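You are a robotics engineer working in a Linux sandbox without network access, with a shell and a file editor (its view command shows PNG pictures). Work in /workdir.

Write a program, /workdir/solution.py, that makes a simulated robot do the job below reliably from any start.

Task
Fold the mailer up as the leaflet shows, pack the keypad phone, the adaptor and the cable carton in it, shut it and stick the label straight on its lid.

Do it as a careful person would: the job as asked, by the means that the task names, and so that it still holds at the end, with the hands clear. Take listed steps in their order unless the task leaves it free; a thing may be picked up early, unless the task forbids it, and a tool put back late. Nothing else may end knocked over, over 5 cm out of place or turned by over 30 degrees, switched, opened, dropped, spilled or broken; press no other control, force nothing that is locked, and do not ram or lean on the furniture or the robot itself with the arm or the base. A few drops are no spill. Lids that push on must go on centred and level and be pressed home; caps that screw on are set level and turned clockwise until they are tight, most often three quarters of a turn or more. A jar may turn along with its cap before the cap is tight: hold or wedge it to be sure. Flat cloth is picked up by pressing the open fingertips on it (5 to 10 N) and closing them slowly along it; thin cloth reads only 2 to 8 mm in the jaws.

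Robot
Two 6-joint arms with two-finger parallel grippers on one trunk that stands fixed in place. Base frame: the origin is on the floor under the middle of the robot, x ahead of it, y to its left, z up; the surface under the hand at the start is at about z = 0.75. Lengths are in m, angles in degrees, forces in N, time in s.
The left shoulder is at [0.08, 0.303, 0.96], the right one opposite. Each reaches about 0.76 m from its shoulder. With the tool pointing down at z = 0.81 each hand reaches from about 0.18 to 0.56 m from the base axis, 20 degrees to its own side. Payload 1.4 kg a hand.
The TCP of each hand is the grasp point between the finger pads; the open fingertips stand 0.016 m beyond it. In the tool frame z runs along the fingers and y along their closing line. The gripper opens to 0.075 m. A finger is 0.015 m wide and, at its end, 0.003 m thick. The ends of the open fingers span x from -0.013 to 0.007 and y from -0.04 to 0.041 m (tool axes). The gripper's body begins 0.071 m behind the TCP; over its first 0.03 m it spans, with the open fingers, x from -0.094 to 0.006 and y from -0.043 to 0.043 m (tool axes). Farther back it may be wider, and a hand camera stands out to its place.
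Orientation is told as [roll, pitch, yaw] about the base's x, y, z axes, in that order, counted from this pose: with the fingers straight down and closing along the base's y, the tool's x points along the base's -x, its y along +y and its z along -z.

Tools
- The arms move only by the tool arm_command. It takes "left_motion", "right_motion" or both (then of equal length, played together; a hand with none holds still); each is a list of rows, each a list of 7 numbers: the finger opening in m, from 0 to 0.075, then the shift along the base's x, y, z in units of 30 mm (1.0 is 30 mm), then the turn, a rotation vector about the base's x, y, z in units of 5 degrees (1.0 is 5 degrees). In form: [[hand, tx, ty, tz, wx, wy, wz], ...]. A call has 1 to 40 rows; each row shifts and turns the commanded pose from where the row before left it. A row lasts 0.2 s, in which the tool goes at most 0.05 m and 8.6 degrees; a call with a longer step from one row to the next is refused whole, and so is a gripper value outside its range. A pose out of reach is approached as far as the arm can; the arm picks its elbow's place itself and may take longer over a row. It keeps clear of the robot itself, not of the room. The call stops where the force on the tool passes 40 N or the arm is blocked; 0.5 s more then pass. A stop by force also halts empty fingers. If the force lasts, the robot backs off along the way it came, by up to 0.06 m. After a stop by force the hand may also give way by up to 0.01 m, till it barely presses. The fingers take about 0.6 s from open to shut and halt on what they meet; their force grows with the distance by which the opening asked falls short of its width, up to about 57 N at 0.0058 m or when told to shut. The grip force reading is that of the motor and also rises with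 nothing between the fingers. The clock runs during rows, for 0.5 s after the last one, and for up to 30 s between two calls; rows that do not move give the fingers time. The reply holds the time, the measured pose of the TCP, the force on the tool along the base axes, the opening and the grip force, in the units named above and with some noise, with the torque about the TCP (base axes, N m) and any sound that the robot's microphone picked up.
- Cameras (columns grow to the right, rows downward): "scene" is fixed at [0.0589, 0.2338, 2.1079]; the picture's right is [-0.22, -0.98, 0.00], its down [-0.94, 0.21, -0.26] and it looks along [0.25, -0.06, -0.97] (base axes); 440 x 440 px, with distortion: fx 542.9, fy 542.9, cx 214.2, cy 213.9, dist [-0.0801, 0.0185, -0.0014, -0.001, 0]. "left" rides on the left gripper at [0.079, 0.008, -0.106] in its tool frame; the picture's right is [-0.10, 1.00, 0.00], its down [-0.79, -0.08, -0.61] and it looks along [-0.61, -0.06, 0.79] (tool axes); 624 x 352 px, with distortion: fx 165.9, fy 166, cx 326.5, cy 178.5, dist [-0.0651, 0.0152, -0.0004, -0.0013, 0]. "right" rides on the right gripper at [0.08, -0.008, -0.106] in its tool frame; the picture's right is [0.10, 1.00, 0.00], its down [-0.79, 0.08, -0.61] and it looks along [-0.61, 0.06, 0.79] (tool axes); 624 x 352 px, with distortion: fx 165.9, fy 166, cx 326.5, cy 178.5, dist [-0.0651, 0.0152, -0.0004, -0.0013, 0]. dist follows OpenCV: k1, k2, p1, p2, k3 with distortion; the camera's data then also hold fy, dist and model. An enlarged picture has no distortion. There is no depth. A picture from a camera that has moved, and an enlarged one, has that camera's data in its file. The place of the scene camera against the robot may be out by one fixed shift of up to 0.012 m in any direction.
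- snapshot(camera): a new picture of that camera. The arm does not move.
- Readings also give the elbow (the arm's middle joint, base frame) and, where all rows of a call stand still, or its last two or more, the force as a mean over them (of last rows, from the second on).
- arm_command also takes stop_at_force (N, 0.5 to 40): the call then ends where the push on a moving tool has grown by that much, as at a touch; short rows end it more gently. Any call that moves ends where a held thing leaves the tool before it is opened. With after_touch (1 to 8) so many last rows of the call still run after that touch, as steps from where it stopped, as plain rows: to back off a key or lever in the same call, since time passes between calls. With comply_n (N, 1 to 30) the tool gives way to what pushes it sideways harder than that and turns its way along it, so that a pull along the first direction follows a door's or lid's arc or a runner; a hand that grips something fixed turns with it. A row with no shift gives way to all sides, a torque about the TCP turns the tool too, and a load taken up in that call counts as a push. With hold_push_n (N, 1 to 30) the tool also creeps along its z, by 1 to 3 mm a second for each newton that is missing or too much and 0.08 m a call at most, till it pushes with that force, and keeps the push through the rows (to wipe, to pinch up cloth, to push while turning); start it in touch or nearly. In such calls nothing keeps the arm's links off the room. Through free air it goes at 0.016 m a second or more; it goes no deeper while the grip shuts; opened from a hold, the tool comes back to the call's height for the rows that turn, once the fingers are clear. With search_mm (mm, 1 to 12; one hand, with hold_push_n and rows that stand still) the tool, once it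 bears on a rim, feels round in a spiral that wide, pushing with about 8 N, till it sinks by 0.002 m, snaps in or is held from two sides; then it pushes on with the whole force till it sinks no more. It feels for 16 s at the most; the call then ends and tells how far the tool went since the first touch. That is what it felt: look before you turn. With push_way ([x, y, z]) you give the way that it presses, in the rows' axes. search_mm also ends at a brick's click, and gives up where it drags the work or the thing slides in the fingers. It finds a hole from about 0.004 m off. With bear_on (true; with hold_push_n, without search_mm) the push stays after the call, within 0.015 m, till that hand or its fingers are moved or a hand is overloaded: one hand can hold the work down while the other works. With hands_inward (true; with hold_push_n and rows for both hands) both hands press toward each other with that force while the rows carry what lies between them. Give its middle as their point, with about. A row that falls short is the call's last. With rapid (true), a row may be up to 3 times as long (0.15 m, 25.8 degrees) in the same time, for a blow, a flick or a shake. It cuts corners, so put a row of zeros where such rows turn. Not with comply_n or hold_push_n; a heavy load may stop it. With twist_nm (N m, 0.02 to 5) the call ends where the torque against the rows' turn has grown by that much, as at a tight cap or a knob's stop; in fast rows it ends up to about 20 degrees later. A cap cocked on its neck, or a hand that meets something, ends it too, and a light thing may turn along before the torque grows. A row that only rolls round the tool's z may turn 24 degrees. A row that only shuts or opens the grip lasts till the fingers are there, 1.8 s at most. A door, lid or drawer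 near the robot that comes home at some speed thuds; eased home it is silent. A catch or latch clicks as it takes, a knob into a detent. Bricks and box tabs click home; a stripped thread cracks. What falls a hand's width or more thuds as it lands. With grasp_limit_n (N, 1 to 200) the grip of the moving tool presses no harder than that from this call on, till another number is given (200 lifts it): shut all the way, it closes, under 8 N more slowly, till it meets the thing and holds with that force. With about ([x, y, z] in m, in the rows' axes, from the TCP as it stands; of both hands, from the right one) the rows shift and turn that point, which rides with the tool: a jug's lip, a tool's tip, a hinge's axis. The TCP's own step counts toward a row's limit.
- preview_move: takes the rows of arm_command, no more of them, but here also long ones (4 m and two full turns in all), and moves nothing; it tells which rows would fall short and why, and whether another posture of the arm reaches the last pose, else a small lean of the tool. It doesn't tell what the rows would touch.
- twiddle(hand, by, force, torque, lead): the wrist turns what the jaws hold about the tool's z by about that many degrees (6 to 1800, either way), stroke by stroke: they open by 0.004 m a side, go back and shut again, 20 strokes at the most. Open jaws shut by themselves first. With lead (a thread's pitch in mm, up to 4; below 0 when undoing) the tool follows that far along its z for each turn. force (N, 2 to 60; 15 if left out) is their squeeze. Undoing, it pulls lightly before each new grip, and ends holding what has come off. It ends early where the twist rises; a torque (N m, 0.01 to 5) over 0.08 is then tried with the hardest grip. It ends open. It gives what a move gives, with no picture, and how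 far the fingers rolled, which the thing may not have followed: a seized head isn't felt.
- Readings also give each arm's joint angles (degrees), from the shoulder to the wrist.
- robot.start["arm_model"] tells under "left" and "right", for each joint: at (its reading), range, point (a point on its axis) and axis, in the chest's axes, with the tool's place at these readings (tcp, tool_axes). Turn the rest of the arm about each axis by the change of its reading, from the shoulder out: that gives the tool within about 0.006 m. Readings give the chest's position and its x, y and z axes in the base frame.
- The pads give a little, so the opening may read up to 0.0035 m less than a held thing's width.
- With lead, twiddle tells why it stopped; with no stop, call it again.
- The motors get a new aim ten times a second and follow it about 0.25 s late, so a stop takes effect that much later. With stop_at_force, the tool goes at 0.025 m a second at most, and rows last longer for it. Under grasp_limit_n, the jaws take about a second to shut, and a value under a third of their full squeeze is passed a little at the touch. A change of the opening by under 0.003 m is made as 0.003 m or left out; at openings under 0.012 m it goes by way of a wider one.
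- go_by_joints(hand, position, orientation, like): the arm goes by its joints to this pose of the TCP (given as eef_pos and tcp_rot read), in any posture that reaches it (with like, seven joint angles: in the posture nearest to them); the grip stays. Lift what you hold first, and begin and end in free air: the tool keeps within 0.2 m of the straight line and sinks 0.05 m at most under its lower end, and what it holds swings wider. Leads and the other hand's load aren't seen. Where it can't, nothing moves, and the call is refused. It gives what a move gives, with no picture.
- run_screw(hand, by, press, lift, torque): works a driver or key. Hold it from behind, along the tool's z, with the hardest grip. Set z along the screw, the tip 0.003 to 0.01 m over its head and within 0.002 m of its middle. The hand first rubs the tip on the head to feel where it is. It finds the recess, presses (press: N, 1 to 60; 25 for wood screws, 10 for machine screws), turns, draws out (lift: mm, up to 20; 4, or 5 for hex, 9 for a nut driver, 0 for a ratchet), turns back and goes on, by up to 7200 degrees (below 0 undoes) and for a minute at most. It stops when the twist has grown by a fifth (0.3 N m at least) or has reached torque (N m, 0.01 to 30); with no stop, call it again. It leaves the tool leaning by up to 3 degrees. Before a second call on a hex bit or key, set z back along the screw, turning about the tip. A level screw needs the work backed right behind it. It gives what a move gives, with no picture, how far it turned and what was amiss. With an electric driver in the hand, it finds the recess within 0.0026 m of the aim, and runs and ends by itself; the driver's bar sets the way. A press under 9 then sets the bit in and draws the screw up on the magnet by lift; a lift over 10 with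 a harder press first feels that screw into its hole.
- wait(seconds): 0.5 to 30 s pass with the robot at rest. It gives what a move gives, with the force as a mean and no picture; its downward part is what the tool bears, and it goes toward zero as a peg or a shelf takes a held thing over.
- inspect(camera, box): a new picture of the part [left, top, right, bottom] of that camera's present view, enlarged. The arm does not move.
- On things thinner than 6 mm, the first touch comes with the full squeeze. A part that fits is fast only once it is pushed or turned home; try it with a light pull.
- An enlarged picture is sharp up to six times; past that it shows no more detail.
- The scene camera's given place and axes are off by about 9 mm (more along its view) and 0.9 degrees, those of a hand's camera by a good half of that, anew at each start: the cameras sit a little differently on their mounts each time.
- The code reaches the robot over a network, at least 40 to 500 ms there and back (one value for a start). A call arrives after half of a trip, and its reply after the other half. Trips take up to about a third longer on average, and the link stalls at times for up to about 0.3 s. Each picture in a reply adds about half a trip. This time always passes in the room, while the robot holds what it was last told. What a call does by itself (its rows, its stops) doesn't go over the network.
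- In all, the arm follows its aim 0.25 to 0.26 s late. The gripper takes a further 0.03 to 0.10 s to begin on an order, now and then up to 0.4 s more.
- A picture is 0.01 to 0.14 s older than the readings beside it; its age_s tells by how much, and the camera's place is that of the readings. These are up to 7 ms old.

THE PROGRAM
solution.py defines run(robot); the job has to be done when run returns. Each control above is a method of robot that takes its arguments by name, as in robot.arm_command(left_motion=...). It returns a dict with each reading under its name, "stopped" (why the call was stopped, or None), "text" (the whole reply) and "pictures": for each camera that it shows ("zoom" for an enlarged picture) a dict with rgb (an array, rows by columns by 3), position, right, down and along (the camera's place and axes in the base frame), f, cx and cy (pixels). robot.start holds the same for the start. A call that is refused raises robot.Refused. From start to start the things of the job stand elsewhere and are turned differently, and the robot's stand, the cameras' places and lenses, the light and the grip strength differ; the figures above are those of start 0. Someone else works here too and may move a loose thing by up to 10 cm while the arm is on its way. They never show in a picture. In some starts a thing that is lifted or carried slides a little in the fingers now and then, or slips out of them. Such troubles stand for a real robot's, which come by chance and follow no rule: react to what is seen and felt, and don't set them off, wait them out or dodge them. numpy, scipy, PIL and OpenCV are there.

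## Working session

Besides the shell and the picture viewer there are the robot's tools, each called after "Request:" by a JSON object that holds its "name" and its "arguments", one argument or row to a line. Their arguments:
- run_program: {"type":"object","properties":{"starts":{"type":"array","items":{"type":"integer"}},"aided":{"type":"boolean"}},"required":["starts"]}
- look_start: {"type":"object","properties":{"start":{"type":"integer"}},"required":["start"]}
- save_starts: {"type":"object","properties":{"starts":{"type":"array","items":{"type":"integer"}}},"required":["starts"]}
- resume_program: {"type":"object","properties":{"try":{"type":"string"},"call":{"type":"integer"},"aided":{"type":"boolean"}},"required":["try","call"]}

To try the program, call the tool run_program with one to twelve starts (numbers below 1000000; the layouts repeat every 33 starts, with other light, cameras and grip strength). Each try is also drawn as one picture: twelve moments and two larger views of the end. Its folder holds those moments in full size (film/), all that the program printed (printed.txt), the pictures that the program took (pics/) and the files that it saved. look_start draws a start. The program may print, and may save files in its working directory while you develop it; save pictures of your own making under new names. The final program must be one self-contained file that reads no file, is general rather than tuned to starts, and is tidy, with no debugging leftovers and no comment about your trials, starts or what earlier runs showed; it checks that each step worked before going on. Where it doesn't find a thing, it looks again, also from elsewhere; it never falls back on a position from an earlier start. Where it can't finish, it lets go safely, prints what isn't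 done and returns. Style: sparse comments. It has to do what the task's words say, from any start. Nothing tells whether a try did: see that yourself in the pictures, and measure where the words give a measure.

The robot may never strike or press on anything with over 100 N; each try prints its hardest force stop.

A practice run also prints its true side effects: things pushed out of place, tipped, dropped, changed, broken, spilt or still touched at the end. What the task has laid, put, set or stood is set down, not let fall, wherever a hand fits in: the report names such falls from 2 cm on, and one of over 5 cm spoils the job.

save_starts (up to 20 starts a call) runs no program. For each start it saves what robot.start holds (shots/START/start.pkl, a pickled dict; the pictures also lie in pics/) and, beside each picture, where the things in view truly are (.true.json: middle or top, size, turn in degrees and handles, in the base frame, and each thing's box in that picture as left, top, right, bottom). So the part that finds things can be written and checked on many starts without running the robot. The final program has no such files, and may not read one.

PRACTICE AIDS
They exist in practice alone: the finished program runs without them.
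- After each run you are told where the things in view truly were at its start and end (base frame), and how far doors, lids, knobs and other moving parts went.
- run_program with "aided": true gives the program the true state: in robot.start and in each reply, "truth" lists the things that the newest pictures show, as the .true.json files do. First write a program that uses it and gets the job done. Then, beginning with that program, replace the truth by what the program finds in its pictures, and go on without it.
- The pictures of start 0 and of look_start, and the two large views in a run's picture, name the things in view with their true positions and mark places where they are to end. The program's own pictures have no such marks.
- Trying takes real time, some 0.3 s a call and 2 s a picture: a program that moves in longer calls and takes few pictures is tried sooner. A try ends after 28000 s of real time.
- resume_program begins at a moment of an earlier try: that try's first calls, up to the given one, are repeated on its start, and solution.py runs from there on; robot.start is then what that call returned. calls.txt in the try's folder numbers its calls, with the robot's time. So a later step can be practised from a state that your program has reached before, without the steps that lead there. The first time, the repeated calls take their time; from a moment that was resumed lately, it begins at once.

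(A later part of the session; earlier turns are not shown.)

```bash
cd /workdir && cat src/h_label.py src/c_map.py; ./build.sh final; python -m pyflakes solution.py 2>&1 | head; grep -n "#" solution.py; grep -n "print\|open(\|truth" solution.py
```

```text
LID = 0.0665


class Labeller(Packer):
    def on_label(self, frame, z, w=0.0, back=0.0, left=0.0, tip=0.0, pitch=58):
        """The right fingers on the near right corner of a label that lies at this height."""
        p = (0.014 - LABEL[0] / 2 - back, 0.007 - LABEL[1] / 2 + left, z)
        return frame.pose(p, rx(-tip) @ lean("right", pitch, 38, -90), w)

    def find_label(self):
        for view, centre, radius in self.views([(vec(0.5, -0.27, BENCH), 0.28), (vec(0.5, 0, BENCH), 0.5)], ("right",)):
            score, rough = search_label(view, centre, radius)
            label, _, share = fit_label(view, rough, FEEDER_HEIGHT, vec(0.01, 0.01, 1e-4, 1e-4, 1e-4, 0.1), (8, 4, 3))
            if score > 0.75 and share > 0.5:
                self.label = label
                return
        raise Trouble("the label is not to be seen")

    def pinch_label(self):
        """Takes the label by its corner, where it stands out from the feeder; gives the height at which it did."""
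        move, follow, label = self.rig.move, self.rig.follow, self.label
        move(0.04, 7.5, right=self.on_label(label, FEEDER_HEIGHT + 0.07, 0.03, 0.05, -0.01))
        move(0.02, right=self.on_label(label, FEEDER_HEIGHT + 0.045, 0.03, 0.035, -0.01))
        label, z, share = fit_label(self.eyes.look("right", (236, 60, 436, 220)), label, FEEDER_HEIGHT,
                                    vec(0.015, 0.015, 0.015, 0.03, 0.03, 0.08), (40, 24, 12, 6, 3))
        if share < 0.7:
            return None
        self.label = label
        follow("right", [self.on_label(label, z + 0.008, 0.03, 0.03, -0.01)], 0.02, 0)
        follow("right", [self.on_label(label, z + 0.002, 0.028)], 0.01, 1)
        move(0.005, rest=3, right=self.on_label(label, z + 0.002))
        self.rig.relax("right")
        return z

    def peel_label(self, z):
        way = ((0.01, 0, 0, 0), (0.022, -0.003, 0.003, 5), (0.036, -0.006, 0.008, 10), (0.05, -0.008, 0.014, 14),
               (0.065, -0.01, 0.02, 14), (0.08, -0.01, 0.026, 10), (0.1, 0, 0.03, 0))
        for up, back, left, tip in way:
            moved = self.rig.move(0.008, right=self.on_label(self.label, z + up, 0, back, left, tip))
            if not moved or np.linalg.norm(self.arm["right"].lag) > 0.025:
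                return False
        return True

    def take_label(self):
        for _ in range(5):
            self.find_label()
            z = self.pinch_label()
            if z is not None and self.peel_label(z):
                return
            here = self.arm["right"].actual
            self.rig.move(0.01, rest=1, right=[here.opened(self.arm["right"].aim.w), here.opened(0.03)])
            self.let_go("right", self.label.R @ (-0.06, -0.02, 0.02))
            self.park("right")
        raise Trouble("the label could not be taken off the feeder")

    def lid_views(self, near):
        yield self.eyes.overview(near.o + LID * UP, 0.14)
        self.rig.move(0.04, 7.5, left=self.on_patch(near, 0.013, 0.036, 0.08))
        view = self.eyes.look("left", (170, 37, 482, 213))
        self.park("left")
        yield view

    def see_label(self, near):
        """The label's frame on the lid, if it is seen there, from above or else by the left hand."""
        for view in self.lid_views(near):
            frame, _, share = fit_label(view, near, LID, vec(0.015, 0.015, 1e-4, 1e-4, 1e-4, 0.15), (24, 14, 8, 4, 3))
            top = Map(view, frame.o, 0.06, 0.002, LID)
            if share > 0.4 and top.mean(top.plain - top.dark, frame, oblong(*LABEL)) > 0.4:
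                return frame
        return None

    def lay_label(self, goal):
        """Lays the label on the lid and puts it straight; gives the frames in which it is held and seen."""
        move, held = self.rig.move, turned(goal, -2, -0.007)
        move(0.03, right=[self.on_label(held, 0.16), self.on_label(held, LID + 0.052, 0, -0.008, 0, -8)])
        way = ((0.04, -0.01, -8), (0.03, -0.009, -7), (0.02, -0.005, -4), (0.01, -0.0015, 0))
        move(0.006, right=[self.on_label(held, LID + z, 0, back, 0, tip) for z, back, tip in way])
        for attempt in range(4):
            self.rig.follow("right", [self.on_label(held, LID + 0.004)], 0.006, 0)
            seen = self.see_label(goal)
            if seen is None or seen.near(goal, 0.004, 1.2) or attempt == 3:
                return held, seen
            lifted = self.on_label(held, LID + 0.011)
            held = Frame(*goal.out(seen.into(held.o))[:2], held.yaw + goal.yaw - seen.yaw)
            move(0.006, 3, right=[lifted, self.on_label(held, LID + 0.011)])

    def on_patch(self, place, u, v, over=0.0, force=0.0):
        """The left fingertip on the label."""
        return place.pose((u, v, LID + over), lean("left", 8, 22, 90), 0, (0.006, 0, TIP), -force * UP)

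    def dab(self, place, spots):
        for u, v in spots:
            above, on = self.on_patch(place, u, v, 0.009), self.on_patch(place, u, v, force=5)
            self.rig.move(0.02, left=[above, *(self.on_patch(place, u, v, z) for z in (0.004, 0.001)), on.eased(0.5), on, on, above])
            self.arm["left"].lean_in(1.5, (1, 1, 0))

    def press_label(self, held, place):
        """Tacks the label down with the left hand, takes the right one away, and presses all of it on."""
        move = self.rig.move
        move(0.04, 7.5, left=self.on_patch(place, 0.013, 0.036, 0.08))
        self.rig.follow("left", [self.on_patch(place, 0.013, 0.036, 0.008)], 0.02, 0)
        self.dab(place, [(0.013, 0.036), (0, 0.018), (0.013, 0)])
        for _ in range(3):
            if move(0.004, left=[self.on_patch(place, 0, 0, 0.007), self.on_patch(place, 0, 0, force=8)]):
                break
        move(0.006, rest=1, right=self.on_label(held, LID + 0.014, 0.016, -0.006))
        move(0.006, right=[self.on_label(held, LID + 0.014, 0.016, back, left) for back, left in ((0.004, -0.006), (0.012, -0.014), (0.025, -0.03))])
        move(0.03, right=self.on_label(held, LID + 0.06, 0.016, 0.04, -0.06))
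        self.park("right")
        move(0.01, left=self.on_patch(place, 0, 0, 0.007))
        self.dab(place, [(0.0128 * u * (-1) ** v, 0.018 * v) for v in range(2, -3, -1) for u in range(-2, 3)])
        self.let_go("left")
        self.park("left")


def corners_of(u0, u1, v0, v1, z=0.0):
    return np.array([(u0, v0, z), (u1, v0, z), (u1, v1, z), (u0, v1, z)])


def oblong(length, width, grow=0.0):
    return -length / 2 - grow, length / 2 + grow, -width / 2 - grow, width / 2 + grow


class Map:
    """A picture laid out flat at some height over the bench, with its colours sorted."""

    def __init__(self, view, centre, radius, cell, z=0.0):
        steps = cell * np.arange(-int(radius / cell), int(radius / cell) + 1)
        self.x, self.y = np.meshgrid(centre[0] + steps, centre[1] + steps, indexing="ij")
        px = view.project(np.dstack([self.x, self.y, np.full_like(self.x, BENCH + z)]))
        hue = view.sample(view.hue, px)
        self.cell, self.seen = cell, view.shows(px)
        self.slant = (centre[:2] - view.o[:2]) / (view.o[2] - BENCH)
        self.light = view.sample(view.log, px)[..., 1]
        self.warm = ramp(hue[..., 1] - hue[..., 0], 0.26, 0.44) * self.seen
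        self.green = ramp(hue[..., 0], 0.05, 0.13) * ramp(hue.sum(2), -0.12, -0.02) * self.seen
        self.red = cv2.blur(hue[..., 0] + 0.48 * hue[..., 1], (3, 3)) < -0.035
        self.wood = (hue[..., 1] - hue[..., 0] > 0.56) & self.seen
        self.cold = (1 - self.warm) * self.seen
        self.plain = self.cold * (1 - self.green)
        self.white = self.plain * ramp(self.light, -0.05, 0.15)
        self.dark = self.plain * ramp(self.light, 0.25, 0.05)

    def cells(self, P):
        return (np.asarray(P)[..., :2] - (self.x[0, 0], self.y[0, 0])) / self.cell

    def painted(self, *polygons):
        mask = np.zeros(self.x.shape, np.uint8)
        for corners in polygons:
            cv2.fillPoly(mask, [np.round(self.cells(corners)[:, ::-1] * 8).astype(np.int32)], 1, shift=3)
        return mask > 0

    def mean(self, layer, frame, box):
        return layer[self.painted(frame.out(corners_of(*box)))].mean()

    def match(self, parts, yaws, height=0.0):
        """The frame in which these (layer, box, box to leave out) of this height fit best, and their mean fit."""
        smear = np.outer((-0.5, 0, 0.5), height * self.slant)
        n = int((max(np.hypot(*corners_of(*box)[:, :2].T).max() for _, box, _ in parts) + smear.max()) / self.cell) + 1
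        grid, best = self.cell * np.moveaxis(np.mgrid[-n:n + 1, -n:n + 1], 0, 2) + smear[:, None, None], (-1.0,)
        for yaw in yaws:
            u, v = np.moveaxis(grid @ rz(yaw)[:2, :2], 3, 0)

            def inside(u0, u1, v0, v1):
                return ramp(np.min([u - u0, u1 - u, v - v0, v1 - v], 0).max(0), -self.cell / 2, self.cell / 2)

            score = 0
            for layer, box, hole in parts:
                kernel = inside(*box) - (inside(*hole) if hole else 0)
                score += cv2.filter2D(layer.astype(np.float32), -1, kernel / kernel.sum(), borderType=cv2.BORDER_CONSTANT)
            peak = np.unravel_index(score.argmax(), score.shape)
            best = max(best, (score[peak] / len(parts), self.x[peak], self.y[peak], yaw))
        return best[0], Frame(*best[1:])


class Thing:
    """One of the things to pack: its body's size, its colour, the least fit that tells it, and the length of its pins."""

    def __init__(self, name, size, colour, least, pins=0.0):
        self.name, self.colour, self.least, self.pins = name, colour, least, pins
        self.length, self.width, self.height = size
        self.frame, self.doubts, self.missed = None, 0, []

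    def box(self, grow=0.0):
        u0, u1, v0, v1 = oblong(self.length, self.width, grow)
        return u0, u1 + self.pins, v0, v1

    def fingers(self):
        return oblong(0.04, self.width + 0.044)

    def match(self, top, yaws, colour, others=()):
        body = oblong(self.length, self.width)
        taken = top.painted(*(other.frame.out(corners_of(*other.box(0.003))) for other in others if other.frame))
        return top.match([(getattr(top, colour) * ~taken, body, None), (top.warm, oblong(self.length, self.width, 0.014), body)], yaws, self.height)

    def search(self, view, centre, radius, colour, others):
        """How well the thing fits in at best, and its frame there, which points to the end with the pins."""
        _, rough = self.match(Map(view, centre, radius, 0.004, self.height / 2), range(-90, 90, 10), colour, others)
        top = Map(view, rough.o, 0.1, 0.0015, self.height / 2)
        score, frame = self.match(top, rough.yaw + np.arange(-12, 13, 2), colour, others)
        u, v = (vec(self.length, self.width) + self.height * abs(top.slant @ frame.R[:2, :2])) / 2 + 0.005
        both = [Frame(*frame.o[:2], frame.yaw + turn) for turn in (0, 180)]
        ends = [top.mean(top.warm, f, (u, u + 0.01, -0.013, 0.013)) for f in both]
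        free = min(max(ends) if self.pins else min(ends), *(top.mean(top.warm, f, (-u, u, v, v + 0.01)) for f in both))
        return score - 0.2 * (1 - free), both[np.argmin(ends)]

    def in_place(self, view):
        score, frame = self.match(Map(view, self.frame.o, 0.11, 0.003, self.height / 2), self.frame.yaw + np.arange(-24, 25, 6), "cold")
        return score > 0.72 and frame.near(self.frame, 0.022, 15)


def things_to_pack():
    return [Thing("keypad phone", (0.108, 0.047, 0.017), "plain", 0.75), Thing("adaptor", (0.052, 0.038, 0.023), "white", 0.82, 0.02),
            Thing("cable carton", (0.064, 0.042, 0.018), "green", 0.75)]


LABEL = (0.064, 0.09)
FEEDER_HEIGHT = 0.075
FEEDER = (-0.032, 0.112, -0.061, 0.061)


def search_label(view, centre, radius):
    """The white label with its dark feeder behind it."""
    top, sheet = Map(view, centre, radius, 0.004, FEEDER_HEIGHT), oblong(*LABEL)
    paper = cv2.morphologyEx(top.plain - top.dark, cv2.MORPH_CLOSE, np.ones((3, 3), np.uint8))
    return top.match([(paper, sheet, None), (top.dark, (0.036, 0.1, -0.055, 0.055), None),
                      (1 - paper, oblong(*LABEL, 0.012), sheet)], range(-90, 91, 6))


def fit_label(view, frame, z, spread, reaches):
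    """Fits the label's edges; gives its frame, its height, and the share of its edges that was found."""
    corners = corners_of(*oblong(*LABEL))
    s = np.linspace(0.06, 0.94, 16)[:, None]
    edge = np.concatenate([a + s * (b - a) for a, b in zip(corners, np.roll(corners, -1, 0))])
    way = np.repeat(np.roll(corners, -1, 0) - corners, len(s), 0) / 100
    whiteness = view.log[..., 2]

    def shown(x, P=edge):
        return view.project(frame.out(P @ expm(x[3:]).T + x[:3] + (0, 0, z)))

    x = np.zeros(6)
    for reach in reaches:
        px = shown(x)
        normal = (shown(x, edge + way) - px)[:, ::-1] * (-1, 1)
        normal *= np.sign(((px - px.mean(0)) * normal).sum(1))[:, None] / np.linalg.norm(normal, axis=1)[:, None]
        steps = np.arange(-reach - 2, reach + 2.1, 0.5)
        line = np.exp(view.sample(whiteness, px[:, None] + normal[:, None] * steps[:, None]))
        paper = np.percentile(line[:, :len(steps) // 2], 85)
        drop = (np.minimum(line[:, :-8], paper) - line[:, 8:]) / paper
        strong = (drop > 0.6 * drop.max(1, keepdims=True)) & (drop > 0.15)
        last = drop.shape[1] - 1 - strong[:, ::-1].argmax(1)
        near = strong & (np.arange(drop.shape[1]) > last[:, None] - 10)
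        found = near.any(1)
        offset = (near * drop) @ steps[4:-4] / np.maximum((near * drop).sum(1), 1e-6)
        seen = px + normal * offset[:, None]

        def misses(x):
            return np.r_[((shown(x) - seen) * normal).sum(1) * found, 2 * x / spread]

        x = least_squares(misses, x, x_scale=spread, loss="cauchy", f_scale=max(1.0, reach / 6)).x
    share = (found & (abs(misses(x)[:-6]) < 1.5)).mean()
    return Frame(*frame.out(x[:3])[:2], frame.yaw + np.degrees(x[5])), z + x[2], share
python3.13: No module named pyflakes
144:    # joint zeros, sag, shift and tilt of the mount, link lengths, then the camera's shift and turn
152:    # the corners of the hand, and the edge of the robot's deck (x, z) that the arm keeps them from
1491:        # drawn back, so that the lid rises clear of whatever its end touches
1830:# where each thing goes in the tray: u, v, the height of what it lies on, and the heading of the hand
2500:            print(f"Stopped: {trouble}. Not done:", ", ".join(s.__name__.replace("_", " ") for s in steps[k:]))
2502:    print("The mailer is folded, packed, shut and labelled.")
```

```bash
cd /workdir && rm -rf /tmp/src_099 && cp -r src /tmp/src_099 && cp solution.py /tmp/solution_099.py && md5sum solution.py
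```

```text
ef40bb6efa79e8cd6fac0a6c38eaf93b  solution.py
```

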